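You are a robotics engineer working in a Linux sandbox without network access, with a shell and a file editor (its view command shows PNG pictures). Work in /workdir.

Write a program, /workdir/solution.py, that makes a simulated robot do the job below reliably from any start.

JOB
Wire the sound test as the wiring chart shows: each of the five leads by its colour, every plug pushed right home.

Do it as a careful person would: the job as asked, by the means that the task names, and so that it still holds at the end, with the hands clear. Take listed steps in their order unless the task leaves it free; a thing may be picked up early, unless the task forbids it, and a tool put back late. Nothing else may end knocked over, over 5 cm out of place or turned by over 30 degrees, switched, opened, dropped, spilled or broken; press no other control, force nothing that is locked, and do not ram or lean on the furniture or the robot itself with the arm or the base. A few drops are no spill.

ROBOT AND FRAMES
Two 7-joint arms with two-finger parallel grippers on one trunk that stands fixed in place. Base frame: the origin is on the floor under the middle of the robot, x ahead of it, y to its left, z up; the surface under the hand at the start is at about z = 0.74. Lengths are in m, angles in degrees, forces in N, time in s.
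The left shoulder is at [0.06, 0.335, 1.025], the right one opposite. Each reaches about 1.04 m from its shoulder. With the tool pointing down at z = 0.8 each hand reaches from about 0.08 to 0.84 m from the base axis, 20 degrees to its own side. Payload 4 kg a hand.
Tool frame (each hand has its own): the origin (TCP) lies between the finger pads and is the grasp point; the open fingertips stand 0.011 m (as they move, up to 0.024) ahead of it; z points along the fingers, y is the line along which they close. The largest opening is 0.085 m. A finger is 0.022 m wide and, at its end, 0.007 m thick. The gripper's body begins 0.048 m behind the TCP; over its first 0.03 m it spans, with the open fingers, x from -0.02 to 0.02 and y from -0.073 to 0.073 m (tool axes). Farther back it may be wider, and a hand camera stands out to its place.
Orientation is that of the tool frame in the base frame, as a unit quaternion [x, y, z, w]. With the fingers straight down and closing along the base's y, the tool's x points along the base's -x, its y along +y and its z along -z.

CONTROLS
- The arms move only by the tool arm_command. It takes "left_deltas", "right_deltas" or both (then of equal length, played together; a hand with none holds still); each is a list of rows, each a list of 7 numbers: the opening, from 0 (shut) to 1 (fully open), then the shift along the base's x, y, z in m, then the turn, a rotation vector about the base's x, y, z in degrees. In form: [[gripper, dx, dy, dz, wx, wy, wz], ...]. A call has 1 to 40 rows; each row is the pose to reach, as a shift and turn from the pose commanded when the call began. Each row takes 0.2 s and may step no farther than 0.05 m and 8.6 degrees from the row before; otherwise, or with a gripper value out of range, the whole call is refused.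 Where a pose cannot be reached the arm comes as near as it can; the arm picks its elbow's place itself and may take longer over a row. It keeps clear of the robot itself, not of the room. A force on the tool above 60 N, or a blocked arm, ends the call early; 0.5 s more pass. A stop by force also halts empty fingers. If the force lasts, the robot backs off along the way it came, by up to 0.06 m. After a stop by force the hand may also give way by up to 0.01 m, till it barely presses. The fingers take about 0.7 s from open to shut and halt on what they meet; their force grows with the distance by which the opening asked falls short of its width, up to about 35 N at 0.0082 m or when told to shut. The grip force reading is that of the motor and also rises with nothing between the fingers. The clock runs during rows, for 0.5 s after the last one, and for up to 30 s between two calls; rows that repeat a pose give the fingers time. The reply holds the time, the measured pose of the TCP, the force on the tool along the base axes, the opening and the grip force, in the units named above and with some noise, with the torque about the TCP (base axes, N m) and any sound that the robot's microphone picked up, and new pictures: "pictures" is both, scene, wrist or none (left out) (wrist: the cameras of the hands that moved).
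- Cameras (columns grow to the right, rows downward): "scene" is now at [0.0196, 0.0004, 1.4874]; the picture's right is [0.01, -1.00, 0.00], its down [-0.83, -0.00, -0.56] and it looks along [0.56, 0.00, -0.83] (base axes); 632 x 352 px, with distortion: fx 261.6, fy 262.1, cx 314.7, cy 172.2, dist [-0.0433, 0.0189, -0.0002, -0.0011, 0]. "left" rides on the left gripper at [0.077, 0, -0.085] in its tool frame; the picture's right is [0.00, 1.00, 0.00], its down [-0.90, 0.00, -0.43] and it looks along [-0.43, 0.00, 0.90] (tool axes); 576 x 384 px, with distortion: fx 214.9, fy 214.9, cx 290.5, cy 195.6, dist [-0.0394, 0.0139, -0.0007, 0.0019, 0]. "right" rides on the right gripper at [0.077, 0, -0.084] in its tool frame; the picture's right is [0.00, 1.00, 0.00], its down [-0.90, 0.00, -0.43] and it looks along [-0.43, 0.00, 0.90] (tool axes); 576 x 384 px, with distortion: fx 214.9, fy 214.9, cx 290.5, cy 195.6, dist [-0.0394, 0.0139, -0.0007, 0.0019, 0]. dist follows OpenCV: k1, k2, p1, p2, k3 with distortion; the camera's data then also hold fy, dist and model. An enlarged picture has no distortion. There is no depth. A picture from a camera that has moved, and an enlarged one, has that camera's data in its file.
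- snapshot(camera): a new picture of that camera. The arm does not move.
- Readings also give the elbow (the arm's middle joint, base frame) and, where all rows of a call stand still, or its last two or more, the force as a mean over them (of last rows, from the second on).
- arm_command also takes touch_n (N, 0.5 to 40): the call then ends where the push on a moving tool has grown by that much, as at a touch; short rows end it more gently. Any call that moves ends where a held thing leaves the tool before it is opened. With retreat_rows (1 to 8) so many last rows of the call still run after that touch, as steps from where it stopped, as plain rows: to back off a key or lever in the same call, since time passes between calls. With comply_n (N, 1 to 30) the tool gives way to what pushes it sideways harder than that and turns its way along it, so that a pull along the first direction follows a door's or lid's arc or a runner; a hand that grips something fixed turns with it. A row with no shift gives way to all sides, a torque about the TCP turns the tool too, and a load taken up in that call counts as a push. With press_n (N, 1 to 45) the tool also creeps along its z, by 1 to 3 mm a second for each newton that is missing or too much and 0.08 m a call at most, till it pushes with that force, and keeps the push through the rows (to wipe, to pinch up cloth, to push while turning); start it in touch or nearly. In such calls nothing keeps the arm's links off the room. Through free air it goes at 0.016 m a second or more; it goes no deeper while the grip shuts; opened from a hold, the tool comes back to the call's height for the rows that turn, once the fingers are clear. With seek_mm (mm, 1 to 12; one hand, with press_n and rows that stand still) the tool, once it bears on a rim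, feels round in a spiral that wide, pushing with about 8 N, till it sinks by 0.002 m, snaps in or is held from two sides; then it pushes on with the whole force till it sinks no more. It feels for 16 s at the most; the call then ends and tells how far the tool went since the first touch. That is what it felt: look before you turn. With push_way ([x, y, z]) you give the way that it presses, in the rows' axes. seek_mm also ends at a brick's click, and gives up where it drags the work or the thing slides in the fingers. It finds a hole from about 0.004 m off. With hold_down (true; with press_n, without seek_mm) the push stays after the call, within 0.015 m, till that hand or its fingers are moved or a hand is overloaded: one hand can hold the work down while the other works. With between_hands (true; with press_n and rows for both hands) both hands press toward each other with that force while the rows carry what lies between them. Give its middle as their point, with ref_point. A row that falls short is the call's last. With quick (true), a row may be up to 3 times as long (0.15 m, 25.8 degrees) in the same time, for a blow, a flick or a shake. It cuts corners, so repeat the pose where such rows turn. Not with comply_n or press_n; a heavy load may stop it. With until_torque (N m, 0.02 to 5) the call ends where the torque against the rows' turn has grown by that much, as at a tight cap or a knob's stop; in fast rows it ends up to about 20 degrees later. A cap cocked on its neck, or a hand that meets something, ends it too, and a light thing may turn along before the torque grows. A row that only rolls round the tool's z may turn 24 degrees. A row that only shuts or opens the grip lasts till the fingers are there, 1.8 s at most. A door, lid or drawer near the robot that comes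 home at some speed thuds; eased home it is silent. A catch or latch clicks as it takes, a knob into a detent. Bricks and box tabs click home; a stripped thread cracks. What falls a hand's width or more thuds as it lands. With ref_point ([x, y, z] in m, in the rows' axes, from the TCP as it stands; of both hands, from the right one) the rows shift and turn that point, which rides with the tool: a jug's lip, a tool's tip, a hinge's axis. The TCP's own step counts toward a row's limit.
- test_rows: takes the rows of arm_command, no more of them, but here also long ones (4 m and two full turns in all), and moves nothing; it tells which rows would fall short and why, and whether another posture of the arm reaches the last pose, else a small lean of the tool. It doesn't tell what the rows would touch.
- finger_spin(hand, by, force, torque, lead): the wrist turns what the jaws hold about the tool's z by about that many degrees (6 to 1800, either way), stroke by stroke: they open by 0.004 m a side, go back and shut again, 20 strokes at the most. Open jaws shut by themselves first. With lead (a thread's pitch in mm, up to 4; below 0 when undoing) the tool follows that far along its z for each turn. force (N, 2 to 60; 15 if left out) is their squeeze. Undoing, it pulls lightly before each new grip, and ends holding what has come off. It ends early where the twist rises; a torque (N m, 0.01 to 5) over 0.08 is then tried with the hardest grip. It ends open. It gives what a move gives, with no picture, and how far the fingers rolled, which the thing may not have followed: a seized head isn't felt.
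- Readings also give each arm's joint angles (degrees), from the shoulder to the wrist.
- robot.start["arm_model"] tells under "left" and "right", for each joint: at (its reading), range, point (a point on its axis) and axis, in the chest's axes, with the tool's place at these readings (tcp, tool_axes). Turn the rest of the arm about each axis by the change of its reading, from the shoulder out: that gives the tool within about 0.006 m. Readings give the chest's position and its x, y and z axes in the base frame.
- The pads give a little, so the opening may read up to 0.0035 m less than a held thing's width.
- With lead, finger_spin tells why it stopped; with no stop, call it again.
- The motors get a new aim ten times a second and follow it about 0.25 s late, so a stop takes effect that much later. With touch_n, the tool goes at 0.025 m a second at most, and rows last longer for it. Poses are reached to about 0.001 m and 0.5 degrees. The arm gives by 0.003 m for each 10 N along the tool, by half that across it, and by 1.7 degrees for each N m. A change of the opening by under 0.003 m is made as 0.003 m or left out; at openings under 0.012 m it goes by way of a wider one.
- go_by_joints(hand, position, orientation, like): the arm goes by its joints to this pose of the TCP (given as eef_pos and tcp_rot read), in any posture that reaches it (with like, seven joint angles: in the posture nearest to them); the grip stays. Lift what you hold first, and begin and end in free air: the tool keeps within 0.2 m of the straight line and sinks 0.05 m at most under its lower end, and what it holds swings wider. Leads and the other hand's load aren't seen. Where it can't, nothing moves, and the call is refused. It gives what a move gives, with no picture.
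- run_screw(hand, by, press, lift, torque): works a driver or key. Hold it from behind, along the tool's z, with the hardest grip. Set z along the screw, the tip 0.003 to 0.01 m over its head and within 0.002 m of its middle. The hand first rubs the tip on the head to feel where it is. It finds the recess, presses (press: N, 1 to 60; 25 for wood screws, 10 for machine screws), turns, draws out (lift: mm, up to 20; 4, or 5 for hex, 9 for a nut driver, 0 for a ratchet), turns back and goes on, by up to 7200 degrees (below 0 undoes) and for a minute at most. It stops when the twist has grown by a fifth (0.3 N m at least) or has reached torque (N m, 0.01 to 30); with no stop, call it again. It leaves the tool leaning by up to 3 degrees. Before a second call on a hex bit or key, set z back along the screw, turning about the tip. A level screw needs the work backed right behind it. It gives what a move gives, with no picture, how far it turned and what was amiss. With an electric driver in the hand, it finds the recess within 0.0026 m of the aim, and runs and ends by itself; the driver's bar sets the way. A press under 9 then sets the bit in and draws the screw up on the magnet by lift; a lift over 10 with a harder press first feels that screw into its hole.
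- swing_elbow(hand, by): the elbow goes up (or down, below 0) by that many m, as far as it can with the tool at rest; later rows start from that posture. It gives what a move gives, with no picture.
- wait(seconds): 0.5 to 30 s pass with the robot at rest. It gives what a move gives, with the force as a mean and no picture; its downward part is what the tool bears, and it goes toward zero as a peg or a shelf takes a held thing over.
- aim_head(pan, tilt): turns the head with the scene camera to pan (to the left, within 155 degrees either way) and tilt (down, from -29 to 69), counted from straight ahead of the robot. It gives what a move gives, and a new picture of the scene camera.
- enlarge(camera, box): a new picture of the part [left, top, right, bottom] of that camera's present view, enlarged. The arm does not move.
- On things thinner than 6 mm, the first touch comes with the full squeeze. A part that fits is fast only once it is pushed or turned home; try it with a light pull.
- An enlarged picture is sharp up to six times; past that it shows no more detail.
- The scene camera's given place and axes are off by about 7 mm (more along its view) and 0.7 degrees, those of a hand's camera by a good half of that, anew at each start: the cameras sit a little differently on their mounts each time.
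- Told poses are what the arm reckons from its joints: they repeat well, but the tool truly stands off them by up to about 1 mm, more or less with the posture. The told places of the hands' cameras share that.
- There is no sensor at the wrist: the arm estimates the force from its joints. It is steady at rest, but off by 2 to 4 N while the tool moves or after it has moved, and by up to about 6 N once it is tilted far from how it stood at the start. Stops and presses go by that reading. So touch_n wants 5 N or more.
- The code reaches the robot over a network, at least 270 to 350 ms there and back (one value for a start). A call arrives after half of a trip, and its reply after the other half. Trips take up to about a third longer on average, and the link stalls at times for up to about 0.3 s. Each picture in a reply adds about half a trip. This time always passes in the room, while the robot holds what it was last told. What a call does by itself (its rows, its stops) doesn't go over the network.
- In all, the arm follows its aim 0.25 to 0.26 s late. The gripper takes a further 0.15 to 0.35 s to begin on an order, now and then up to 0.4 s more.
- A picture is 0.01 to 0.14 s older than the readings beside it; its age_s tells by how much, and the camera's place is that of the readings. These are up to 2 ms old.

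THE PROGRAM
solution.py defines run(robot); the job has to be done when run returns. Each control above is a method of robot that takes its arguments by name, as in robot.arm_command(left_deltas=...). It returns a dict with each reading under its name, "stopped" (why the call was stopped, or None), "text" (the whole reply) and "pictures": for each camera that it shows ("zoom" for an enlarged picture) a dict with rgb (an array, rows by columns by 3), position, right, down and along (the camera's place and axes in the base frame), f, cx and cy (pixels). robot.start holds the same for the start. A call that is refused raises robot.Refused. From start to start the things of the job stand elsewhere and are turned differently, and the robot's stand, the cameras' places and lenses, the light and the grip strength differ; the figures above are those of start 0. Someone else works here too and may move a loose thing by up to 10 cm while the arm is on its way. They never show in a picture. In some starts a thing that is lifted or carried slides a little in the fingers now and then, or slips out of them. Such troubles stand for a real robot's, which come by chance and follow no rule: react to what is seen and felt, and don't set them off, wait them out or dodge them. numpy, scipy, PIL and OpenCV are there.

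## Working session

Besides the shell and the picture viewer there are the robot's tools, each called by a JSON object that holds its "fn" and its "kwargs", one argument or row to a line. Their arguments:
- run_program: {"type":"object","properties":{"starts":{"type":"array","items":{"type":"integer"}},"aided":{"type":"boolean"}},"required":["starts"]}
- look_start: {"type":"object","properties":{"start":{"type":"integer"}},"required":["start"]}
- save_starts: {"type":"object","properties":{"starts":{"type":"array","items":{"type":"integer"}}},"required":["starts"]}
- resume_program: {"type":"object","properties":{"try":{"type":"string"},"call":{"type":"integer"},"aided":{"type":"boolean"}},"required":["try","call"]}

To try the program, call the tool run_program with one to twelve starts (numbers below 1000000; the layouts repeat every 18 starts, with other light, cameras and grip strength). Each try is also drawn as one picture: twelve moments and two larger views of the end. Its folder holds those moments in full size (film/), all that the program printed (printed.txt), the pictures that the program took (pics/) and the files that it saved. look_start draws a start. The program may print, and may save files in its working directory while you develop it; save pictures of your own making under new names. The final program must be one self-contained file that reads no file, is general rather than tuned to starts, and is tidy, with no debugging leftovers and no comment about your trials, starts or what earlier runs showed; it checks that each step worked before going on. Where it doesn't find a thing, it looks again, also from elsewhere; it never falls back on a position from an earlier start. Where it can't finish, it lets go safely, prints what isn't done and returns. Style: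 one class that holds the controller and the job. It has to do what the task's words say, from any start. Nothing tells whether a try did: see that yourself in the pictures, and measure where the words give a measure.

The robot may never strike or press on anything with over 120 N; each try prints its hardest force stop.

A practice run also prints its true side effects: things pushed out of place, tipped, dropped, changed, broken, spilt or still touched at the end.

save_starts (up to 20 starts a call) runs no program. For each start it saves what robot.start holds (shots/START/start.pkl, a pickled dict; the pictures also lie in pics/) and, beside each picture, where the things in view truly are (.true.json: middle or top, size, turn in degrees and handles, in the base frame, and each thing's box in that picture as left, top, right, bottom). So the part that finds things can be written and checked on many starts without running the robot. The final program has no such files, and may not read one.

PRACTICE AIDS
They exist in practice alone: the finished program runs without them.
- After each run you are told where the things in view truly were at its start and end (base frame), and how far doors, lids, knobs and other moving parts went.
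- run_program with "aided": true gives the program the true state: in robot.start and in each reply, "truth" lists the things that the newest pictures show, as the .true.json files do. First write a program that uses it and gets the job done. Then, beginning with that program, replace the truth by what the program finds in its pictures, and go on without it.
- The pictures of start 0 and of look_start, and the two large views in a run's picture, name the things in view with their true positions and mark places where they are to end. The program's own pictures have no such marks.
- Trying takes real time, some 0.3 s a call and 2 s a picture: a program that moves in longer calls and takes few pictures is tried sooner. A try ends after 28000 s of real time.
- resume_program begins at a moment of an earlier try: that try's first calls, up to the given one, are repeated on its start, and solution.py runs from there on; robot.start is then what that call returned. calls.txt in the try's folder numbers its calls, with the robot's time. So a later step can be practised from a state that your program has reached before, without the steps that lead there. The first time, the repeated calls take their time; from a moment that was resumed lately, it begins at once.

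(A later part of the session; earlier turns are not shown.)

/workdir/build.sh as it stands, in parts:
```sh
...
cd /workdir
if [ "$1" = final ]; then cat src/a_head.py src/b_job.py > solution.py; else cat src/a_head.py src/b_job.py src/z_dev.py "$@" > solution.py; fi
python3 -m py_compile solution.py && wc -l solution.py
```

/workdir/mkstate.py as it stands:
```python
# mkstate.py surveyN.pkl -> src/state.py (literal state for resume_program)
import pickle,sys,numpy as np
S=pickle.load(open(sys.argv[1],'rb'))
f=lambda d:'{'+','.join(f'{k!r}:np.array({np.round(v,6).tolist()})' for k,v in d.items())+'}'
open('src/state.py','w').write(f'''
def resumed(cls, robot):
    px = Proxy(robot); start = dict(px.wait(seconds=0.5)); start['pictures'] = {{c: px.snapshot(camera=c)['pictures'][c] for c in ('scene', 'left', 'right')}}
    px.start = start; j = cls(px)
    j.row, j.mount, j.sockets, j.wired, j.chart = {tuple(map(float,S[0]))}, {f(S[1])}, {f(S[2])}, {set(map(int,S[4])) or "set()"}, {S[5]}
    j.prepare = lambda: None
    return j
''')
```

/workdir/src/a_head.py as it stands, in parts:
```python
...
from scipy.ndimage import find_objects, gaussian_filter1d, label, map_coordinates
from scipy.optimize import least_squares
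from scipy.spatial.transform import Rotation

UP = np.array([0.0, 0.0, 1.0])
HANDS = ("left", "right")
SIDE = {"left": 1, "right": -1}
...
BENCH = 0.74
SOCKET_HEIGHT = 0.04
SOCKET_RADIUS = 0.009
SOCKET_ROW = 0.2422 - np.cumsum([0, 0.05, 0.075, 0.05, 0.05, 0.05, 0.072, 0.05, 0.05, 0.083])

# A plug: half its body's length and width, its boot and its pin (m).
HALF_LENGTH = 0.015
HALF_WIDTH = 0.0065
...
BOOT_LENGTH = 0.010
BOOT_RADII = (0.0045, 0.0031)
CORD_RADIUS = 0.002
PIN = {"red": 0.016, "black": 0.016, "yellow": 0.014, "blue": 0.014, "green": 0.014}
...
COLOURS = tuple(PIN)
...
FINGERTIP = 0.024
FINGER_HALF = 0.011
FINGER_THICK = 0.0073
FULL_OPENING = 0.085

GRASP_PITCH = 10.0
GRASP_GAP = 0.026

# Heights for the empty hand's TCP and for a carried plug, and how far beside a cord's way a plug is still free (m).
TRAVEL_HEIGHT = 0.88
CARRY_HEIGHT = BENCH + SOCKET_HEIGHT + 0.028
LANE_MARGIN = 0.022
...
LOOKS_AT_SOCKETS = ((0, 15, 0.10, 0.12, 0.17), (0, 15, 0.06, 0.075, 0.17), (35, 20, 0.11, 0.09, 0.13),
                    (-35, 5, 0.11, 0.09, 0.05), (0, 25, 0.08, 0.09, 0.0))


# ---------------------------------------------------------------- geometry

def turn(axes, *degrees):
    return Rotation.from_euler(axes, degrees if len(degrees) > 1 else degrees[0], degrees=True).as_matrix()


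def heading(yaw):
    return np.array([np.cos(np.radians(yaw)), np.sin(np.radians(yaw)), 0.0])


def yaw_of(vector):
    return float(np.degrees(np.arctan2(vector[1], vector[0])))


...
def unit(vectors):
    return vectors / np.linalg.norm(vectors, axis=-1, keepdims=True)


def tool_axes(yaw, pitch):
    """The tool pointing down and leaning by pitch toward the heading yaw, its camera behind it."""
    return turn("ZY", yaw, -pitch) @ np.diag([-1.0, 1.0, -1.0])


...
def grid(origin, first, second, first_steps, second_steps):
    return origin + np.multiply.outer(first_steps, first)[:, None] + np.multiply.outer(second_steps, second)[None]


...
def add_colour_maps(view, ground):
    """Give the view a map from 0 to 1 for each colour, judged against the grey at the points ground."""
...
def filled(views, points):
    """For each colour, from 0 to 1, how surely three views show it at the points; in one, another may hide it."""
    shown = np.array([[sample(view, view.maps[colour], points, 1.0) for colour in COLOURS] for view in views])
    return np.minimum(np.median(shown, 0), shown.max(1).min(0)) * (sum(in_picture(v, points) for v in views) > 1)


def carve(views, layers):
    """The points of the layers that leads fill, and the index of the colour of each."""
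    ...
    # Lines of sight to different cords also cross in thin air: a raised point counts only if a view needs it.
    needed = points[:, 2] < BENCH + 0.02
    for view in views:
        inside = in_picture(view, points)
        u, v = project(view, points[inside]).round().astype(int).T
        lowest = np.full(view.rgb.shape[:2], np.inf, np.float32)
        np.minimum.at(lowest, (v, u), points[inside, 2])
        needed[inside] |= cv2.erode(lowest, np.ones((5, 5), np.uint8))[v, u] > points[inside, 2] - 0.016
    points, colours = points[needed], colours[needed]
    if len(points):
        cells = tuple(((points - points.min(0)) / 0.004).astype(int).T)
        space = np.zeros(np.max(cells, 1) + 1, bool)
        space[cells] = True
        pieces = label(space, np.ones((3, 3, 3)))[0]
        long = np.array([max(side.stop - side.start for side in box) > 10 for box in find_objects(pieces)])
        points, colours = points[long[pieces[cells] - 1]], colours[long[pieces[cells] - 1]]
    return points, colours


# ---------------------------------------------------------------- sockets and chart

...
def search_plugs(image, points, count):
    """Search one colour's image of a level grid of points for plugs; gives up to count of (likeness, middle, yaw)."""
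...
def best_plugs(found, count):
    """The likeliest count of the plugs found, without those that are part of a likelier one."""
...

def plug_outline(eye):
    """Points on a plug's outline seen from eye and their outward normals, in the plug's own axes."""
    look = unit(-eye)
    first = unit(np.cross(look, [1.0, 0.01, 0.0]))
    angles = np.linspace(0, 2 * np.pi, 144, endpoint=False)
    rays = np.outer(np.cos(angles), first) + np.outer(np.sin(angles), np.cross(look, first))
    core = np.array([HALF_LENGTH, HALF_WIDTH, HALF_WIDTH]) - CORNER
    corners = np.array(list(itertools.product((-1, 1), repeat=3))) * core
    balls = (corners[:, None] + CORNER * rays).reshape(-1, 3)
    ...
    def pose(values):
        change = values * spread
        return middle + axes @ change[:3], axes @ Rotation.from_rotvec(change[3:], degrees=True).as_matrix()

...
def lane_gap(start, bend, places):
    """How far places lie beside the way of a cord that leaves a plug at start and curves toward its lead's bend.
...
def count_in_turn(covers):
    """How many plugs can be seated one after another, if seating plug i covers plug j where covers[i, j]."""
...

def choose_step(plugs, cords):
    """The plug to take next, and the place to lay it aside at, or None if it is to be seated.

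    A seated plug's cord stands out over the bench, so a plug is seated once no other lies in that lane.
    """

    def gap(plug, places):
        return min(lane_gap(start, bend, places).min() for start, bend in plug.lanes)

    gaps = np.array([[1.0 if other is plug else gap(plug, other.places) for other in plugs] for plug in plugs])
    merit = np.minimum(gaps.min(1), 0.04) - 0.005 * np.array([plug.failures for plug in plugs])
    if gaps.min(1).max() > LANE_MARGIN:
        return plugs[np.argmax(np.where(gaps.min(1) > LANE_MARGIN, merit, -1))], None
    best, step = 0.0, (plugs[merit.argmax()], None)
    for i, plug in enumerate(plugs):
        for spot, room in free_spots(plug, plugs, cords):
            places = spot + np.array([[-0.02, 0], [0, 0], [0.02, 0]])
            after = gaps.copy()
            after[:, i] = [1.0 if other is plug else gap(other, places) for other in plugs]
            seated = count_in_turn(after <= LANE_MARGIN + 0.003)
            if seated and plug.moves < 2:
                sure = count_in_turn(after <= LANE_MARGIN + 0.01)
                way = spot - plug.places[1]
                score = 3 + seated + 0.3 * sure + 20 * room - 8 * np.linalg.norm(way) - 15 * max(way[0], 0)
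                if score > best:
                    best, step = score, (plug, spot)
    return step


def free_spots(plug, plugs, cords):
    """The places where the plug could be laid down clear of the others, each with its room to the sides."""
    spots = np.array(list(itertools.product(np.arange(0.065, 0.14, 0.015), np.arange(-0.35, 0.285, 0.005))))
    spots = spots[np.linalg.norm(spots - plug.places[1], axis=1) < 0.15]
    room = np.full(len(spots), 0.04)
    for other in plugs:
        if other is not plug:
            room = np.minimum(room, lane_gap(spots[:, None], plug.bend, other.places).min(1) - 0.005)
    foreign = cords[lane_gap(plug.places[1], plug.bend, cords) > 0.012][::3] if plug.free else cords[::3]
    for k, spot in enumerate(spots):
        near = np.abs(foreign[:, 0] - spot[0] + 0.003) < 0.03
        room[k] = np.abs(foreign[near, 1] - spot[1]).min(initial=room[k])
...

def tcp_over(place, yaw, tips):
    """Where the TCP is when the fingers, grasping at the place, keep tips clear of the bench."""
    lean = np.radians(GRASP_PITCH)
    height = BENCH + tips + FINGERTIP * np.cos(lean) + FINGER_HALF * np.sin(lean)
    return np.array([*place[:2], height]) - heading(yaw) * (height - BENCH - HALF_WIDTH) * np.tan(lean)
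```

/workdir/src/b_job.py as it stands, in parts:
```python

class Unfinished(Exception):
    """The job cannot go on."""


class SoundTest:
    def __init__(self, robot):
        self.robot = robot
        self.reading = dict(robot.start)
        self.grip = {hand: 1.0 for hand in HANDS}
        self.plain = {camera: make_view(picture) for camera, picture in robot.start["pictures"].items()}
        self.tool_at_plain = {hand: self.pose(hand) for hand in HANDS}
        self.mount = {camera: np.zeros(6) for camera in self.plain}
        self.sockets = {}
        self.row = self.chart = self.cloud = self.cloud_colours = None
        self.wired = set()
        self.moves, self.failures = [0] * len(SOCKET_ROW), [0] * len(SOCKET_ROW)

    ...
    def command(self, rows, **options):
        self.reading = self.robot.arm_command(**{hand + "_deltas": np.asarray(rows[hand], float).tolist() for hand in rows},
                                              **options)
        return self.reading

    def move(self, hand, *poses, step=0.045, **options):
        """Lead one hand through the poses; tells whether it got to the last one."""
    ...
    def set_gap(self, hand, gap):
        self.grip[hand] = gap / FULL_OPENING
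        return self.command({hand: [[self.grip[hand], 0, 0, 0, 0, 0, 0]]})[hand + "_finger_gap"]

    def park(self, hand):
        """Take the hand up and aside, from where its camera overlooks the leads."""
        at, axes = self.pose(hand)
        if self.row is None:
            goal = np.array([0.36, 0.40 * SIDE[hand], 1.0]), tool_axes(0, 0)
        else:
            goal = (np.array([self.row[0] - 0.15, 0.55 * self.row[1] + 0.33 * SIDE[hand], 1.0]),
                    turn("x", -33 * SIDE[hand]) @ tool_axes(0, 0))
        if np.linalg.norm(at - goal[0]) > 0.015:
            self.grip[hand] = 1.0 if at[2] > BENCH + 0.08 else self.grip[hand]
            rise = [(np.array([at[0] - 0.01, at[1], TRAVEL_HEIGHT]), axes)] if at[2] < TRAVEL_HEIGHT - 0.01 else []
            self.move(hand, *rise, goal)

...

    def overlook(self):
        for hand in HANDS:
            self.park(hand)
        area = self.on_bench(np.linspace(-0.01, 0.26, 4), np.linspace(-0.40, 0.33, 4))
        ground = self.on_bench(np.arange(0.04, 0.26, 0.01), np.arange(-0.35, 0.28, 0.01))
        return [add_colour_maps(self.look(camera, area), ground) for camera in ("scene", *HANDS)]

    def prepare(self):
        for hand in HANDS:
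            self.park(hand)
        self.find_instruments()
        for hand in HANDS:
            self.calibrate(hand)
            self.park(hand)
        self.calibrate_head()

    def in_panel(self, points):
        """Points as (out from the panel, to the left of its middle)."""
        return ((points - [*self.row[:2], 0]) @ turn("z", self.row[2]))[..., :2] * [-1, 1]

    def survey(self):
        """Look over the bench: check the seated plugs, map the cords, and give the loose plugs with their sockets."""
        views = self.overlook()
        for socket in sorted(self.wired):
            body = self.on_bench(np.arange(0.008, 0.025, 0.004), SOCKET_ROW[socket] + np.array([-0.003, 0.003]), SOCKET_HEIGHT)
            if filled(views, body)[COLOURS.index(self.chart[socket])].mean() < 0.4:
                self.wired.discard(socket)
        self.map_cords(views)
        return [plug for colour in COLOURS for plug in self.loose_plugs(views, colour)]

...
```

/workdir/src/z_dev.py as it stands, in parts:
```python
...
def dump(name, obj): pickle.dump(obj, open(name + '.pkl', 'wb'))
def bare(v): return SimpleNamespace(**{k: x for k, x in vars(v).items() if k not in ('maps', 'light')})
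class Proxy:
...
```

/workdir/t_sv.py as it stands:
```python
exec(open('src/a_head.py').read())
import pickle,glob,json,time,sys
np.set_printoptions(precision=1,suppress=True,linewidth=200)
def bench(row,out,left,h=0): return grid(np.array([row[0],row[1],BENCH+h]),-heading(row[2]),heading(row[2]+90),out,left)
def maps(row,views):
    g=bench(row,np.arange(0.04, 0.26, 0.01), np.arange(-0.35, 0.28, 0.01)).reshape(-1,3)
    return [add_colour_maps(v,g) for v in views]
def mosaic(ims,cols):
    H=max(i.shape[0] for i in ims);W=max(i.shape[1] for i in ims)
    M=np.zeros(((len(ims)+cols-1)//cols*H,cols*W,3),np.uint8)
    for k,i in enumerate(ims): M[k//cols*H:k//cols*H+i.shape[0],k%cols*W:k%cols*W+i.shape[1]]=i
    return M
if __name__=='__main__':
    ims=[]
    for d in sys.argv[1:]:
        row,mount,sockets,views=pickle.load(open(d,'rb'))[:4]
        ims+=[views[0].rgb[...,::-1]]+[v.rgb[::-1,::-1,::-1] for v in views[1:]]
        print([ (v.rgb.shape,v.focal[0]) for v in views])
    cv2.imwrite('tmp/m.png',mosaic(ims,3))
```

```bash
cd /workdir && cp src/a_head.py tmp/a_head_v2.py && cp src/b_job.py tmp/b_job_v2.py && python3 - <<'E'
s=open('src/a_head.py').read()
s=s.replace("from scipy.optimize import least_squares\n","from scipy.optimize import least_squares\nfrom scipy.spatial import cKDTree\n")
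s=s.replace("SOCKET_RADIUS = 0.009\n","SOCKET_RADIUS = 0.009\nPANEL_HEIGHT = 0.065\n")
s=s.replace('''GRASP_PITCH = 10.0
GRASP_GAP = 0.026
''','''# A finger is thicker farther up: heights over its tip, and how far it stands out from its pad there (m).
FINGER_BACK = ((0.007, 0.012, 0.038, 0.042, 0.070, 0.072), (FINGER_THICK, 0.013, 0.017, 0.032, 0.032, 0.064))

GRASP_PITCH = 10.0
GRASP_GAP = 0.026

# Places along a plug to take it by: for seating it, and for only drawing it into the open (m).
SEATING_GRIPS = (-0.002, -0.006, 0.002)
DRAWING_GRIPS = (-0.012, 0.010, -0.020, 0.019, -0.028, 0.028, -0.038)
''')
# cloud
old=s[s.index("    points, colours = points[needed], colours[needed]\n"):s.index("# ---------------------------------------------------------------- sockets and chart")]
s=s.replace(old,'''    return points[needed], colours[needed]


def in_long_pieces(points):
    """Which points hang together in pieces long enough to be cord."""
    if not len(points):
        return np.zeros(0, bool)
    cells = tuple(((points - points.min(0)) / 0.004).astype(int).T)
    space = np.zeros(np.max(cells, 1) + 1, bool)
    space[cells] = True
    pieces = label(space, np.ones((3, 3, 3)))[0]
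    long = np.array([max(side.stop - side.start for side in box) > 10 for box in find_objects(pieces)])
    return long[pieces[cells] - 1]


''')
s=s.replace('''def plug_outline(eye):''','''def plug_edges(colour, middle, yaw, behind=HALF_LENGTH + BOOT_LENGTH):
    """Points along both upper edges of a level plug, from its pin's tip to this far behind its middle."""
    along = np.arange(HALF_LENGTH + PIN[colour], -behind, -0.001)
    half = np.interp(along, [-HALF_LENGTH - BOOT_LENGTH, -HALF_LENGTH], [CORD_RADIUS, BOOT_RADII[0]])
    half = np.where(np.abs(along) <= HALF_LENGTH, HALF_WIDTH, np.where(along > 0, CORD_RADIUS, half))
    return middle + np.vstack([np.c_[along, half, half], np.c_[along, -half, half]]) @ turn("z", yaw).T


def plug_outline(eye):''')
old=s[s.index("def choose_step"):s.index("def tcp_over")]
new='''def choose_step(plugs, cords):
    """The plug to take next, and the place to lay it aside at, or None if it is to be seated.

    A seated plug's cord stands out over the bench, so a plug is seated once no other lies in that lane.
    """

    def gap(plug, places):
        return min(lane_gap(start, bend, places).min() for start, bend in plug.lanes)

    gaps = np.array([[1.0 if other is plug else gap(plug, other.places) for other in plugs] for plug in plugs])
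    failures = np.array([plug.failures for plug in plugs])
    hopeful = failures < failures.min() + 2
    hemmed = np.array([not plug.grasp.seats for plug in plugs])
    merit = np.minimum(gaps.min(1), 0.04) - 0.005 * failures - 1.0 * ~hopeful
    ready = hopeful & ~hemmed & (gaps.min(1) > LANE_MARGIN)
    if ready.any():
        return plugs[np.argmax(np.where(ready, merit, -np.inf))], None
    if (hopeful & hemmed).any():
        return max(itertools.compress(plugs, hopeful & hemmed), key=lambda p: p.grasp.spare - 0.003 * p.failures), None
    best, step = 0.0, (plugs[merit.argmax()], None)
    for i, plug in enumerate(plugs):
        for spot, room in free_spots(plug, plugs, cords) if hopeful[i] and plug.moves < MAX_MOVES else []:
            places = spot + np.array([[-0.02, 0], [0, 0], [0.02, 0]])
            after = gaps.copy()
            after[:, i] = [1.0 if other is plug else gap(other, places) for other in plugs]
            seated = count_in_turn(after <= LANE_MARGIN + 0.003)
            if seated:
                sure = count_in_turn(after <= LANE_MARGIN + 0.01)
                way = spot - plug.places[1]
                score = 3 + seated + 0.3 * sure + 20 * room - 8 * np.linalg.norm(way) - 15 * max(way[0], 0)
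                if score > best:
                    best, step = score, (plug, spot)
    return step


MAX_MOVES = 2


def free_spots(plug, plugs, cords):
    """The places where the plug could be laid down clear of the others, each with its room to the sides."""
    spots = np.array(list(itertools.product(np.arange(0.065, 0.14, 0.015), np.arange(-0.35, 0.285, 0.005))))
    spots = spots[np.linalg.norm(spots - plug.places[1], axis=1) < 0.15]
    room = np.full(len(spots), 0.04)
    for other in plugs:
        if other is not plug:
            room = np.minimum(room, lane_gap(spots[:, None], plug.bend, other.places).min(1) - 0.005)
    if plug.grasp.entry is None:
        cords = cords[lane_gap(plug.places[1], plug.bend, cords) > 0.012]
    for k, spot in enumerate(spots):
        near = np.abs(cords[:, 0] - spot[0] + 0.003) < 0.03
        room[k] = np.abs(cords[near, 1] - spot[1]).min(initial=room[k])
    return [(spot, space) for spot, space in zip(spots, room) if space > LANE_MARGIN]


def plan_grasp(plug, yaw):
    """How to get the fingers, heading toward yaw, down round a plug.

    Where solid things leave no room at its middle, or grasps there keep failing, it is only to be drawn away.
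    """
    grasps = [grasp_at(plug, yaw, shift) for shift in SEATING_GRIPS]
    grasps = [grasp for grasp in grasps if grasp.spare > -0.001]
    if grasps and plug.failures % 3 != 2:
        return max(grasps, key=lambda grasp: min(grasp.spare, 0.004) + min(grasp.room, 0.007))
    return max((grasp_at(plug, yaw, shift) for shift in DRAWING_GRIPS),
               key=lambda grasp: min(grasp.spare, 0.004) + 0.1 * min(grasp.room, 0.007))


def grasp_at(plug, yaw, shift):
    """The grasp this far ahead of a plug's middle. spare is the room beside the fingers to solid things, room that to cords."""
    place = plug.middle + shift * heading(plug.yaw)
    seats = shift in SEATING_GRIPS

    def in_way(points):
        along, across, up = ((points - place) @ turn("z", yaw)).T
        chosen = np.abs(along + up * np.tan(np.radians(GRASP_PITCH))) < np.where(up < 0.036, FINGER_HALF, 0.02) + 0.001
        return across[chosen], up[chosen]

    def nearest(across, thickness, skip=0):
        return np.array([np.r_[np.sort((side * across - thickness)[side * across >= 0]), [0.05] * 3][skip] for side in (1, -1)])

    own = in_way(plug_edges(plug.colour, plug.middle, plug.yaw, 0.055))[0]
    least = np.array([own.max(initial=0), -own.min(initial=0)]) + 0.0025
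    across, up = in_way(plug.solids)
    reached = up + HALF_WIDTH - (0.0048 if seats else 0.0015)
    solids = nearest(across[reached > 0], np.interp(reached[reached > 0], *FINGER_BACK) + 0.001)
    across, up = in_way(plug.cords)
    raised = up > 0.001
    cords = nearest(across[raised], FINGER_THICK + 0.003, 2)
    jaws = np.clip(np.minimum(solids, cords), least, least + GRASP_GAP / 2 - HALF_WIDTH - 0.0025)
    entry = None
    if (cords - least).min() < -0.003:
        offsets = sorted(np.arange(-0.04, 0.041, 0.001), key=abs)
        hits = [(np.abs(across[raised] - offset) < FINGER_THICK + 0.004).sum() for offset in offsets]
        entry = offsets[np.argmin(np.maximum(hits, 2))]
    flat = ~raised & (across < jaws[0] + FINGER_THICK) & (across > -jaws[1] - FINGER_THICK)
    crowded = flat.sum() > 4 or entry is not None or (solids - jaws).min() < 0.005
    return SimpleNamespace(place=place, yaw=yaw, seats=seats, offset=(jaws[0] - jaws[1]) / 2, gap=jaws.sum(), entry=entry,
                           spare=(solids - least).min(), room=(cords - least).min(),
                           tips=0.0048 if seats and crowded else 0.0015)


def is_pinned(plug):
    """Whether something stands over the plug's front, so that it must be drawn back before it is lifted."""
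    along, across, up = ((np.vstack([plug.cords, plug.solids]) - plug.middle) @ turn("z", plug.yaw)).T
    return ((up > 0.001) & (along > 0) & (along < 0.034) & (np.abs(across) < 0.008)).sum() > 3


def way_out(plug, ways):
    """The one of the level shifts that takes a plug farthest into the open."""
    edges = plug_edges(plug.colour, plug.middle, plug.yaw)[:, :2]
    solids = cKDTree(plug.solids[:, :2])
    cords = cKDTree(np.vstack([plug.solids, plug.cords[plug.cords[:, 2] > BENCH + 2 * HALF_WIDTH]])[:, :2])

    def clearance(things, way):
        return min(things.query(edges + way[:2])[0].min(), 0.025)

    return max(ways, key=lambda way: np.mean([clearance(solids, share * way) for share in (0.15, 0.3, 0.6, 1)])
               + 0.4 * clearance(cords, way))


'''
s=s.replace(old,new)
open('src/a_head.py','w').write(s)

s=open('src/b_job.py').read()
s=s.replace('''class Unfinished(Exception):
    """The job cannot go on."""


class SoundTest:
''','''class SoundTest:
    """Controls the robot and does the job."""

''').replace("Unfinished","RuntimeError")
s=s.replace('''        self.row = self.chart = self.cloud = self.cloud_colours = None
        self.wired = set()
''','''        self.row = self.chart = self.cords = None
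        self.pushed_home, self.wired = set(), set()
''')
s=s.replace('''    def park(self, hand):
        """Take the hand up and aside, from where its camera overlooks the leads."""''','''    def park(self, hand, shift=(0, 0, 0)):
        """Take the hand up and aside, from where its camera overlooks the leads."""''')
s=s.replace('''0.33 * SIDE[hand], 1.0]),
''','''0.33 * SIDE[hand], 1.0]) + shift,
''')
old=s[s.index("    def overlook"):s.index("    def prepare")]
s=s.replace(old,'''    def overlook(self, shift, far, right):
        """Views of the bench from the head and from both hands."""
        for hand in HANDS:
            self.park(hand, shift)
        area = self.on_bench(np.linspace(-0.01, far, 4), np.linspace(right, 0.33, 4))
        ground = self.on_bench(np.arange(0.04, 0.26, 0.01), np.arange(-0.35, 0.28, 0.01))
        return [add_colour_maps(self.look(camera, area), ground) for camera in ("scene", *HANDS)]

''')
old=s[s.index("    def survey"):]
new='''    def home(self, hand, socket):
        """Where the middle of a plug is when it is right home in the socket."""
        return self.sockets[hand][socket] - HALF_LENGTH * heading(self.row[2])

    def survey(self):
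        """Look over the bench, if need be again and wider: check the seated plugs, and give the loose ones."""
        for shift, far, right in OVERLOOKS:
            views = self.overlook(shift, far, right)
            self.wired = {socket for socket in self.pushed_home if self.shows_seated(views, socket)}
            area = self.on_bench(np.arange(0.008, far, 0.001), np.arange(right, 0.32, 0.001))
            plugs = [plug for colour in COLOURS for plug in self.loose_plugs(views, area, colour)]
            if plugs or len(self.wired) == len(SOCKET_ROW):
                break
        if plugs:
            self.map_obstacles(views, area[::2, ::2], plugs)
        return plugs

    def shows_seated(self, views, socket):
        body = self.on_bench(np.arange(0.008, 0.025, 0.004), SOCKET_ROW[socket] + np.array([-0.003, 0.003]), SOCKET_HEIGHT)
        return filled(views, body)[COLOURS.index(self.chart[socket])].mean() > 0.4

    def loose_plugs(self, views, area, colour):
        """The plugs of one lead that are not seated, each with its socket and the lanes that seating it will cover."""
        pair = [k for k, wanted in enumerate(self.chart) if wanted == colour]
        sockets = [k for k in pair if k not in self.wired]
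        out, left = np.moveaxis(self.in_panel(area), -1, 0)
        at_other_sockets = (out < 0.053) & (np.abs(left[..., None] - SOCKET_ROW[sockets]) > 0.012).all(-1)
        found = []
        for height in HALF_WIDTH + np.arange(0, 0.043, 0.007):
            if sum(likeness > 0.75 for likeness, _, _ in found) < len(sockets):
                points = area + height * UP
                image = filled(views, points)[COLOURS.index(colour)] * ~(at_other_sockets & (height > 0.02))
                found = best_plugs(found + search_plugs(image, points, len(sockets)), len(sockets))
        found.sort(key=lambda plug: -self.in_panel(plug[1])[1])
        if 0 < len(found) < len(sockets):
            sockets.sort(key=lambda k: abs(SOCKET_ROW[k] - self.in_panel(found[0][1])[1]))
        plugs = []
        for socket, (likeness, middle, yaw) in zip(sockets, found):
            bend = self.in_panel(middle - 0.2 * heading(yaw))
            if len(sockets) == 2:
                lanes = [(np.array([HALF_LENGTH, SOCKET_ROW[socket]]), bend)]
            else:
                lanes = [(np.array([HALF_LENGTH, SOCKET_ROW[k]]), np.array([0.2, SOCKET_ROW[pair].mean()])) for k in pair]
            hand = "left" if middle[1] + self.home("left", socket)[1] > 0 else "right"
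            plugs.append(SimpleNamespace(
                colour=colour, middle=middle, yaw=yaw, likeness=likeness, socket=socket, hand=hand, bend=bend, lanes=lanes,
                places=self.in_panel(middle + np.outer([0.02, 0, -0.02], heading(yaw))),
                moves=self.moves[socket], failures=self.failures[socket]))
        return plugs

    def map_obstacles(self, views, area, plugs):
        """Map the cords, and give each plug the cords and solid things round it and a grasp between them."""
        cloud, colours = carve(views, (area + height * UP for height in np.arange(0.002, 0.058, 0.002)))
        black = colours == COLOURS.index("black")
        cord = self.in_panel(cloud)[:, 0] > np.where(black, 0.05, 0.035)
        tails = []
        for plug in plugs:
            along, across, up = ((cloud - plug.middle) @ turn("z", plug.yaw)).T
            own = (colours == COLOURS.index(plug.colour)) & (np.abs(across) < 0.013) & (up < 0.02)
            shadow = black & (np.abs(across) < 0.02) & (up < 0.007)
            cord &= ~((own | shadow) & (along > -0.026) & (along < 0.025))
            tails.append(own & (along > -0.06) & (along < 0))
        cord[cord] = in_long_pieces(cloud[cord])
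        self.cords = self.in_panel(cloud[cord & (cloud[:, 2] > BENCH + 0.005)])
        fixed = [self.on_bench([0], np.arange(-0.29, 0.28, 0.002), height)[0] for height in (0.013, 0.04, PANEL_HEIGHT)]
        fixed += [plug_edges(self.chart[k], self.home("left", k), self.row[2]) for k in self.wired]
        for plug, tail in zip(plugs, tails):
            plug.cords = cloud[cord & ~tail]
            plug.solids = np.vstack(fixed + [plug_edges(p.colour, p.middle, p.yaw) for p in plugs if p is not plug])
            plug.grasp = plan_grasp(plug, reachable_yaw(plug.hand, plug.yaw))

    # ------------------------------------------------------------ handling plugs

    def holds_plug(self, hand):
        return self.grip[hand] == 0 and abs(self.reading[hand + "_finger_gap"] - 2 * HALF_WIDTH) < 0.0025

    def withdraw(self, hand):
        """Open a little and rise along the fingers, clear of the cords."""
        self.set_gap(hand, max(0.022, self.reading[hand + "_finger_gap"]))
        at, axes = self.pose(hand)
        self.move(hand, (at - axes[:, 2] * max(0.04, BENCH + 0.095 - at[2]), axes), step=0.02)

    def inspect(self, plug):
        """Look at a plug closely, if need be from two sides, and correct its place; tells whether it is still there."""
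        hand, yaw, frame = plug.hand, plug.grasp.yaw, turn("z", plug.yaw)
        axes = tool_axes(yaw, GRASP_PITCH)
        hover = tcp_over(plug.middle, yaw, plug.middle[2] - HALF_WIDTH - BENCH) - 0.078 * axes[:, 2]
        around = grid(plug.middle, frame[:, 0], frame[:, 1], np.linspace(-0.045, 0.035, 9), np.linspace(-0.04, 0.04, 9))
        aside = hover + turn("z", yaw) @ [0.005, 0.04 * SIDE[hand], 0.02]
        self.grip[hand] = GRASP_GAP / FULL_OPENING
        views = []
        for poses in ([(hover + 0.04 * UP, axes), (hover, axes)], [(aside, axes)]):
            if not self.move(hand, *poses):
                return False
            views.append(add_colour_maps(self.look(hand, around), around))
            middle, fitted, match = fit_plug(views, plug.colour, plug.middle, frame, (0.003, 0.003, 0.001, 3, 3, 6))
            if match > 0.75:
                break
        if match < 0.4 or np.linalg.norm(middle - plug.middle) > 0.009:
            return False
        plug.middle, plug.yaw, plug.ahead = middle, yaw_of(fitted[:, 0]), fitted[:, 0]
        plug.grasp = plan_grasp(plug, reachable_yaw(hand, plug.yaw))
        return True

    def close_on(self, plug):
        """Bring the fingers down round a plug and shut them; tells whether they got there."""
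        hand, grasp = plug.hand, plug.grasp
        axes, left = tool_axes(grasp.yaw, GRASP_PITCH), heading(grasp.yaw + 90)
        tips = max(grasp.tips, plug.middle[2] - HALF_WIDTH - BENCH - (0 if grasp.seats else 0.006))
        top = plug.middle[2] + HALF_WIDTH + 0.001 - BENCH

        def over(offset, height):
            return tcp_over(grasp.place, grasp.yaw, tips) + offset * left - axes[:, 2] * (height - tips), axes

        if grasp.entry is None:
            self.grip[hand] = grasp.gap / FULL_OPENING
            self.move(hand, over(grasp.offset, top + 0.06), over(grasp.offset, top + 0.035), step=0.02)
        else:
            self.set_gap(hand, 0)
            self.move(hand, over(grasp.entry, max(0.07, top + 0.02)), step=0.02)
            if not self.move(hand, over(grasp.entry, top), over(grasp.offset, top), step=0.005, touch_n=10):
                self.move(hand, over(grasp.offset, top + 0.005), step=0.005, touch_n=10)
            self.set_gap(hand, grasp.gap)
        if not self.move(hand, over(grasp.offset, tips), step=0.005, touch_n=8):
            if self.pose(hand)[0][2] > over(grasp.offset, top - 0.005)[0][2]:
                return False
            self.move(hand, (self.pose(hand)[0] + 0.001 * UP, axes))
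        if abs(grasp.offset) > 0.001:
            self.move(hand, (self.pose(hand)[0] - 0.8 * grasp.offset * left, axes))
        self.set_gap(hand, 0)
        return True

    def draw_out(self, plug):
        """Draw a hemmed-in plug, held by any part, over the bench into the open."""
        ways = [0.04 * heading(yaw) for yaw in range(-180, 180, 15)]
        ends = self.in_panel(plug.middle + np.array(ways))
        on_bench = (ends[:, 0] > 0.045) & (ends[:, 0] < 0.24) & (ends[:, 1] > -0.38) & (ends[:, 1] < 0.29)
        way = way_out(plug, list(itertools.compress(ways, on_bench)) or ways)
        at, axes = self.pose(plug.hand)
        self.move(plug.hand, (at + 0.002 * UP, axes), (at + 0.002 * UP + way, axes), step=0.005, touch_n=7)

    def take_up(self, plug):
        """Note how the grasped plug sits in the tool's axes, and free it from what stands over it."""
        at, axes = self.pose(plug.hand)
        hold = SimpleNamespace(hand=plug.hand, colour=plug.colour, middle=(plug.middle - at) @ axes * [1, 0, 1],
                               ahead=unit(plug.ahead @ axes * [1, 0, 1]))
        if is_pinned(plug):
            self.move(plug.hand, (at - 0.025 * heading(plug.grasp.yaw), axes), step=0.008)
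        return hold

    def carry(self, hold, middle):
        """Carry the plug over the cords and down to middle, pointing at the panel; tells whether it got there."""
        for _ in range(2):
            at, axes = self.pose(hold.hand)
            lifted = at + UP * (CARRY_HEIGHT - (at + axes @ hold.middle)[2]), axes
            over = holding_pose(hold, np.array([*middle[:2], CARRY_HEIGHT]), self.row[2])
            if self.holds_plug(hold.hand) and self.move(hold.hand, lifted, over, holding_pose(hold, middle, self.row[2]),
                                                        step=0.018):
                return self.holds_plug(hold.hand)
        return False

    def lay_down(self, hold, spot):
        """Lower the held plug to the bench at spot; tells whether nothing was in its way."""
        middle = self.on_bench([spot[0]], [spot[1]], HALF_WIDTH)[0, 0]
        if not self.carry(hold, middle + 0.02 * UP):
            return False
        at, axes = holding_pose(hold, middle, self.row[2])
        self.move(hold.hand, (at, axes), step=0.004, touch_n=6)
        return self.pose(hold.hand)[0][2] < at[2] + 0.008

    def check_hold(self, hold):
        """Look how the plug sits between the fingers and correct hold; tells whether it is fit to be pushed."""
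        at, axes = self.pose(hold.hand)
        middle, ahead, left = at + axes @ hold.middle, axes @ hold.ahead, axes[:, 1]
        view = self.look(hold.hand, grid(middle, ahead, left, [-0.045, 0.06], [-0.02, 0.02]))
        add_colour_maps(view, grid(middle, ahead, left, np.linspace(-0.04, -0.025, 4), np.linspace(-0.025, 0.025, 11)))
        middle, frame, match = fit_held_plug(view, hold.colour, middle, np.c_[ahead, left, np.cross(ahead, left)])
        if match < 0.55:
            return False
        hold.middle, hold.ahead = (middle - at) @ axes, unit(frame[:, 0] @ axes * [1, 0, 1])
        level = np.degrees(np.arctan2(hold.ahead[2], -hold.ahead[0]))
        return (hold.middle[2] < FINGERTIP + 0.004 and -0.016 < hold.middle[0] < 0.003
                and HOLDING_PITCH[0] - 7 < level < HOLDING_PITCH[1] + 7)

    def seat(self, hold, socket):
        """Push the held plug home; tells whether it is fast there. If not, it is left in front of the socket."""
        hand, yaw, inward = hold.hand, self.row[2], heading(self.row[2])
        home = self.home(hand, socket)
        before = home - (PIN[hold.colour] + 0.016) * inward
        if not self.carry(hold, before):
            return False
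        for force in (22, 30):
            if not self.check_hold(hold):
                return False
            self.move(hand, holding_pose(hold, before + 0.014 * inward, yaw), step=0.005)
            if not self.holds_plug(hand):
                return False
            push = self.command({hand: np.zeros((5, 7))}, press_n=force, seek_mm=4, push_way=inward.tolist())
            at = self.pose(hand)[0]
            short = (holding_pose(hold, home, yaw)[0] - at) @ inward
            self.command({hand: np.tile([0, *(-0.0025 * inward), 0, 0, 0], (3, 1))})
            gives = (at - self.pose(hand)[0]) @ inward
            log('SEAT', hold.colour, socket, 'snap', 'snap' in push['text'], 'short', round(short * 1000, 1), 'follows', round(gives * 1000, 1), 'off', np.round((at - holding_pose(hold, home, yaw)[0]) * 1000, 1))
            if "snap" in push["text"] and gives < 0.0016 and short < 0.005:
                return True
            at, axes = self.pose(hand)
            self.move(hand, (at - inward * max(0.008, PIN[hold.colour] + 0.008 - short), axes),
                      holding_pose(hold, before, yaw), step=0.005)
            if not self.holds_plug(hand):
                return False
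        return False

    # ------------------------------------------------------------ the job

    def handle(self, plug, spot, plugs):
        """Take a plug and seat it, or lay it aside at spot; tells whether that worked."""
        if not self.inspect(plug) and plug.grasp.seats or not self.close_on(plug):
            return False
        if not plug.grasp.seats:
            self.draw_out(plug)
            return False
        if not self.holds_plug(plug.hand):
            return False
        hold = self.take_up(plug)
        if spot is not None:
            self.moves[plug.socket] += 1
            if self.lay_down(hold, spot):
                return True
        if self.seat(hold, plug.socket):
            self.pushed_home.add(plug.socket)
            return True
        lane = np.array([0.08, SOCKET_ROW[plug.socket]])
        spots = free_spots(plug, plugs, self.cords) + [(plug.places[1], 0.0)]
        self.lay_down(hold, max(spots, key=lambda free: free[1] - 0.15 * np.linalg.norm(free[0] - lane))[0])
        return False

    def wire(self):
        self.prepare()
        for _ in range(45):
            plugs = self.survey()
            if len(self.wired) == len(SOCKET_ROW):
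                return
            if not plugs:
                raise RuntimeError("no loose plug is to be seen")
            plug, spot = choose_step(plugs, self.cords)
            worked = self.handle(plug, spot, plugs)
            self.failures[plug.socket] = 0 if worked else plug.failures + 1
            self.withdraw(plug.hand)
        raise RuntimeError("too many attempts failed")

    def let_go(self):
        """Lay down whatever is held, and take the hands clear."""
        for hand in HANDS:
            at, axes = self.pose(hand)
            if self.holds_plug(hand):
                back = at - 0.03 * heading(self.row[2])
                self.move(hand, (back, axes), (np.array([*back[:2], BENCH + FINGERTIP]), axes), step=0.005, touch_n=6)
                self.withdraw(hand)
            self.park(hand)

    def run(self):
        try:
            self.wire()
        except (RuntimeError, self.robot.Refused) as trouble:
            self.let_go()
            open_sockets = [socket + 1 for socket in range(len(SOCKET_ROW)) if socket not in self.wired]
            print(f"Not finished: {trouble}. Sockets not wired, counted from the left: {open_sockets}")


def run(robot):
    SoundTest(robot).run()
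'''
s=s.replace(old,new)
open('src/b_job.py','w').write(s)

s=open('src/a_head.py').read()
s=s.replace('''GRASP_GAP = 0.026
''','''GRASP_GAP = 0.026
HOLDING_PITCH = (2.0, 25.0)
''')
s=s.replace('''(-35, 5, 0.11, 0.09, 0.05), (0, 25, 0.08, 0.09, 0.0))
''','''(-35, 5, 0.11, 0.09, 0.05), (0, 25, 0.08, 0.09, 0.0))

# Looks over the bench: the hands' shift from their parking places, and how far out and to the right is searched (m).
OVERLOOKS = (((0, 0, 0), 0.27, -0.42), ((-0.08, -0.1, 0), 0.34, -0.55), ((0.02, 0.08, 0.04), 0.34, -0.55))
''')
s=s.replace('''def tcp_over''','''def reachable_yaw(hand, yaw):
    """The heading nearest to yaw that this hand's wrist can take."""
    return SIDE[hand] * float(np.clip(SIDE[hand] * yaw, -42, 105))


def holding_pose(hold, middle, yaw):
    """The tool's pose that brings the held plug's tip to where it is when the plug lies level at middle, heading toward yaw."""
    axes = tool_axes(yaw, np.clip(np.degrees(np.arctan2(hold.ahead[2], -hold.ahead[0])), *HOLDING_PITCH))
    tip = HALF_LENGTH + PIN[hold.colour]
    return middle + tip * heading(yaw) - axes @ (hold.middle + tip * hold.ahead), axes


def tcp_over''')
open('src/a_head.py','w').write(s)
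E
cat > src/y_dev.py <<'E'
_choose, _fit, _held, _way = choose_step, fit_plug, fit_held_plug, way_out
def gtext(g): return ' '.join(f'{k}={v if v is None or k in ("seats", "yaw") else round(float(v) * 1000, 1)}' if k != 'yaw' else f'yaw={v:.0f}' for k, v in vars(g).items() if k != 'place')
def choose_step(plugs, cords):
    p, spot = _choose(plugs, cords)
    log('  loose:', *[f"{q.colour}{q.socket}({q.places[1,0]*1000:.0f},{q.places[1,1]*1000:.0f},{q.yaw:.0f} {q.likeness:.2f}{'' if q.grasp.entry is None else ' COVERED'}{'' if q.grasp.seats else ' HEMMED'})" for q in plugs])
    if len(plugs) + len(JOB.wired) != 10: log('MISSING', 10 - len(plugs) - len(JOB.wired))
    log('STEP', JOB.k, p.colour, p.socket, 'stage at' if spot is not None else 'seat', spot)
    return p, spot
def way_out(plug, ways):
    w = _way(plug, ways); log('DRAW', np.round(w * 1000), 'gap', JOB.reading[plug.hand + '_finger_gap']); return w
def fit_held_plug(*a):
    JOB.inhold = True; r = _held(*a); JOB.inhold = False; JOB.match = round(r[2], 2); return r
def fit_plug(views, colour, middle, axes, spread, *a, **k):
    r = _fit(views, colour, middle, axes, spread, *a, **k)
    if JOB.inhold: return r
    JOB.nf += 1; dump(f'fit{JOB.k}_{JOB.nf}', ([bare(v) for v in views], colour, middle, axes, spread, r, JOB.robot.truth))
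    log('FIT', colour, 'mid', r[0], 'moved', np.round((r[0] - middle) @ axes * 1000, 1), 'rot', np.round(Rotation.from_matrix(axes.T @ r[1]).as_rotvec(degrees=True), 1), 'match', round(r[2], 2), JOB.true(colour, r[0]))
    return r
class Dev(SoundTest):
    k = nf = 0; inhold = False
    def true(s, colour, near):
        T = [t for t in (s.robot.truth or []) if t['name'] == colour + ' plug']
        if not T: return ''
        t = min(T, key=lambda t: np.linalg.norm(t['centre'] - near)); y = t['yaw'] + 90
        return f"true-est {np.round((t['centre'] - heading(y) * (PIN[colour] - .01) / 2 - near) * 1000, 1)} yaw {y} tilt {t.get('tilt')}"
    def overlook(s, *a):
        v = super().overlook(*a); s.k += 1; s.nf = 0
        dump(f'survey{s.k}', (s.row, s.mount, s.sockets, [bare(x) for x in v], set(s.pushed_home), s.chart))
        return v
    def survey(s, *a):
        r = super().survey(*a)
        if s.pushed_home != s.wired: log('WIRED CHANGED', s.pushed_home, s.wired)
        return r
    def close_on(s, plug):
        ok = super().close_on(plug)
        log('PICK', plug.hand, 'ok' if ok and (s.holds_plug(plug.hand) or not plug.grasp.seats) else 'FAILED', f'shift={(plug.grasp.place - plug.middle) @ heading(plug.yaw) * 1000:.0f}', gtext(plug.grasp), 'PINNED' if is_pinned(plug) else ''); return ok
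    def look(s, *a):
        s.lastview = super().look(*a); return s.lastview
    def check_hold(s, hold):
        at, axes = s.pose(hold.hand); was = SimpleNamespace(**vars(hold))
        ok = super().check_hold(hold); s.nf += 1
        log('HOLD', ok, 'match', s.match, 'slid', np.round(axes @ (hold.middle - was.middle) * 1000, 1), 'tilt %.1f' % np.degrees(np.arcsin((axes @ hold.ahead)[2])), np.round(hold.middle * 1000, 1), s.true(hold.colour, at + axes @ hold.middle))
        dump(f'hold{s.k}_{s.nf}', (bare(s.lastview), was, at, axes, s.robot.truth, at)); return ok
def go(job):
    global JOB
    JOB = job; t0 = time.time()
    try: JOB.run()
    except Exception: log(traceback.format_exc()); print(traceback.format_exc()[-300:])
    print('wired', len(JOB.wired), 'rounds', JOB.k, 'real', round(time.time() - t0))
def run(robot): go(Dev(Proxy(robot)))
E
sed -i 's/j.row, j.mount, j.sockets, j.wired, j.chart/j.row, j.mount, j.sockets, j.pushed_home, j.chart/' mkstate.py
cat > t_job.py <<'E'
exec(open('t_sv.py').read().split("if __name__")[0]); exec(open('src/b_job.py').read())
log=print
def gtext(g): return ' '.join(f'{k}={v if v is None or k in ("seats", "yaw") else round(float(v) * 1000, 1)}' for k, v in vars(g).items() if k != 'place')
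def load(f):
    S=pickle.load(open(f,'rb')); j=SoundTest.__new__(SoundTest); j.row,j.mount,j.sockets=S[:3]; j.pushed_home=set(S[4]); j.chart=S[5]
    j.moves,j.failures=[0]*10,[0]*10; V=maps(j.row,S[3]); j.overlook=lambda *a:V; j.views=V
    return j
def section(j,p,name):
    im=np.zeros((560,330,3),np.uint8)
    for pts,col in ((p.cords,(0,200,255)),(p.solids,(255,120,120))):
        L=(pts-p.middle)@turn('z',p.yaw)*1000
        for (x,y,z) in sorted(L.tolist(),key=lambda t:t[2]):
            if abs(y)<41 and abs(x)<42:
                cv2.circle(im,(int(165-y*4),int(170-x*4)),2,(np.array(col,float)*min(1,.5+z/60)).tolist(),-1)
                if abs(x+z*.18+2)<13: cv2.circle(im,(int(165-y*4),int(530-z*4)),2,col,-1)
    cv2.rectangle(im,(165-26,170-60),(165+26,170+60),(255,255,255)); cv2.rectangle(im,(165-26,530-26),(165+26,530+26),(255,255,255))
    cv2.putText(im,name,(4,14),0,.45,(255,255,255)); return im
if __name__=='__main__':
    ims=[]
    for a in sys.argv[1:]:
        f,*s=a.split(':'); j=load(f); t0=time.time(); P=j.survey()
        if P: q,spot=choose_step(P,j.cords); print(f[5:],len(P),len(j.wired),'->',q.colour,q.socket,spot,'%.1fs'%(time.time()-t0))
        for p in P:
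            if str(p.socket) in s or p.grasp.entry is not None or not p.grasp.seats:
                ims.append(section(j,p,f[5:].replace('survey','').replace('.pkl','')+f' {p.colour}{p.socket}')); print('   ',p.colour,p.socket,'%.2f'%p.likeness,p.places[1]*1000,p.yaw,'shift %.0f'%((p.grasp.place-p.middle)@heading(p.yaw)*1000),gtext(p.grasp),is_pinned(p))
    if ims: cv2.imwrite('tmp/m.png',mosaic(ims,5))
E
python3 t_job.py runs/009_start3/survey{8,11,13,14}.pkl runs/009_start1/survey{1,11,12,13,14,20}.pkl runs/009_start4/survey{7,10}.pkl
```

```text
009_start3/survey8.pkl 4 6 -> yellow 4 None 1.7s
009_start3/survey11.pkl 2 8 -> red 0 None 0.9s
009_start3/survey13.pkl 2 8 -> red 0 None 0.9s
009_start3/survey14.pkl 1 9 -> black 1 None 0.9s
009_start1/survey1.pkl 10 0 -> red 3 None 2.2s
009_start1/survey11.pkl 2 8 -> green 7 [ 0.1 -0.2] 0.8s
009_start1/survey12.pkl 1 8 -> green 7 None 2.2s
009_start1/survey13.pkl 2 8 -> green 7 None 2.3s
    yellow 8 0.56 [  81. -258.] -36.0 shift 28 yaw=-36.0 seats=False offset=0.0 gap=18.0 entry=0.0 spare=-15.9 room=-7.8 tips=1.5 True
    green 7 0.78 [  86. -249.] -24.0 shift -38 yaw=-24.0 seats=False offset=0.0 gap=17.0 entry=None spare=45.5 room=32.2 tips=1.5 False
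009_start1/survey14.pkl 2 8 -> green 7 None 0.9s
    yellow 8 0.93 [  81. -258.] -36.0 shift 28 yaw=-36.0 seats=False offset=2.0 gap=22.0 entry=0.0 spare=3.5 room=-7.8 tips=1.5 False
    green 7 0.87 [  97. -266.] -52.0 shift -38 yaw=-52.0 seats=False offset=-2.0 gap=13.0 entry=-11.0 spare=45.5 room=-13.9 tips=1.5 True
009_start1/survey20.pkl 2 8 -> green 7 None 0.9s
    yellow 8 0.92 [  83. -267.] -40.0 shift 28 yaw=-40.0 seats=False offset=-0.0 gap=18.0 entry=13.0 spare=6.4 room=-18.2 tips=1.5 True
    green 7 0.88 [ 100. -275.] -60.0 shift -38 yaw=-60.0 seats=False offset=0.0 gap=9.0 entry=21.0 spare=45.5 room=-14.1 tips=1.5 True
009_start4/survey7.pkl 5 5 -> yellow 4 None 1.5s
009_start4/survey10.pkl 3 7 -> black 2 None 0.9s
```

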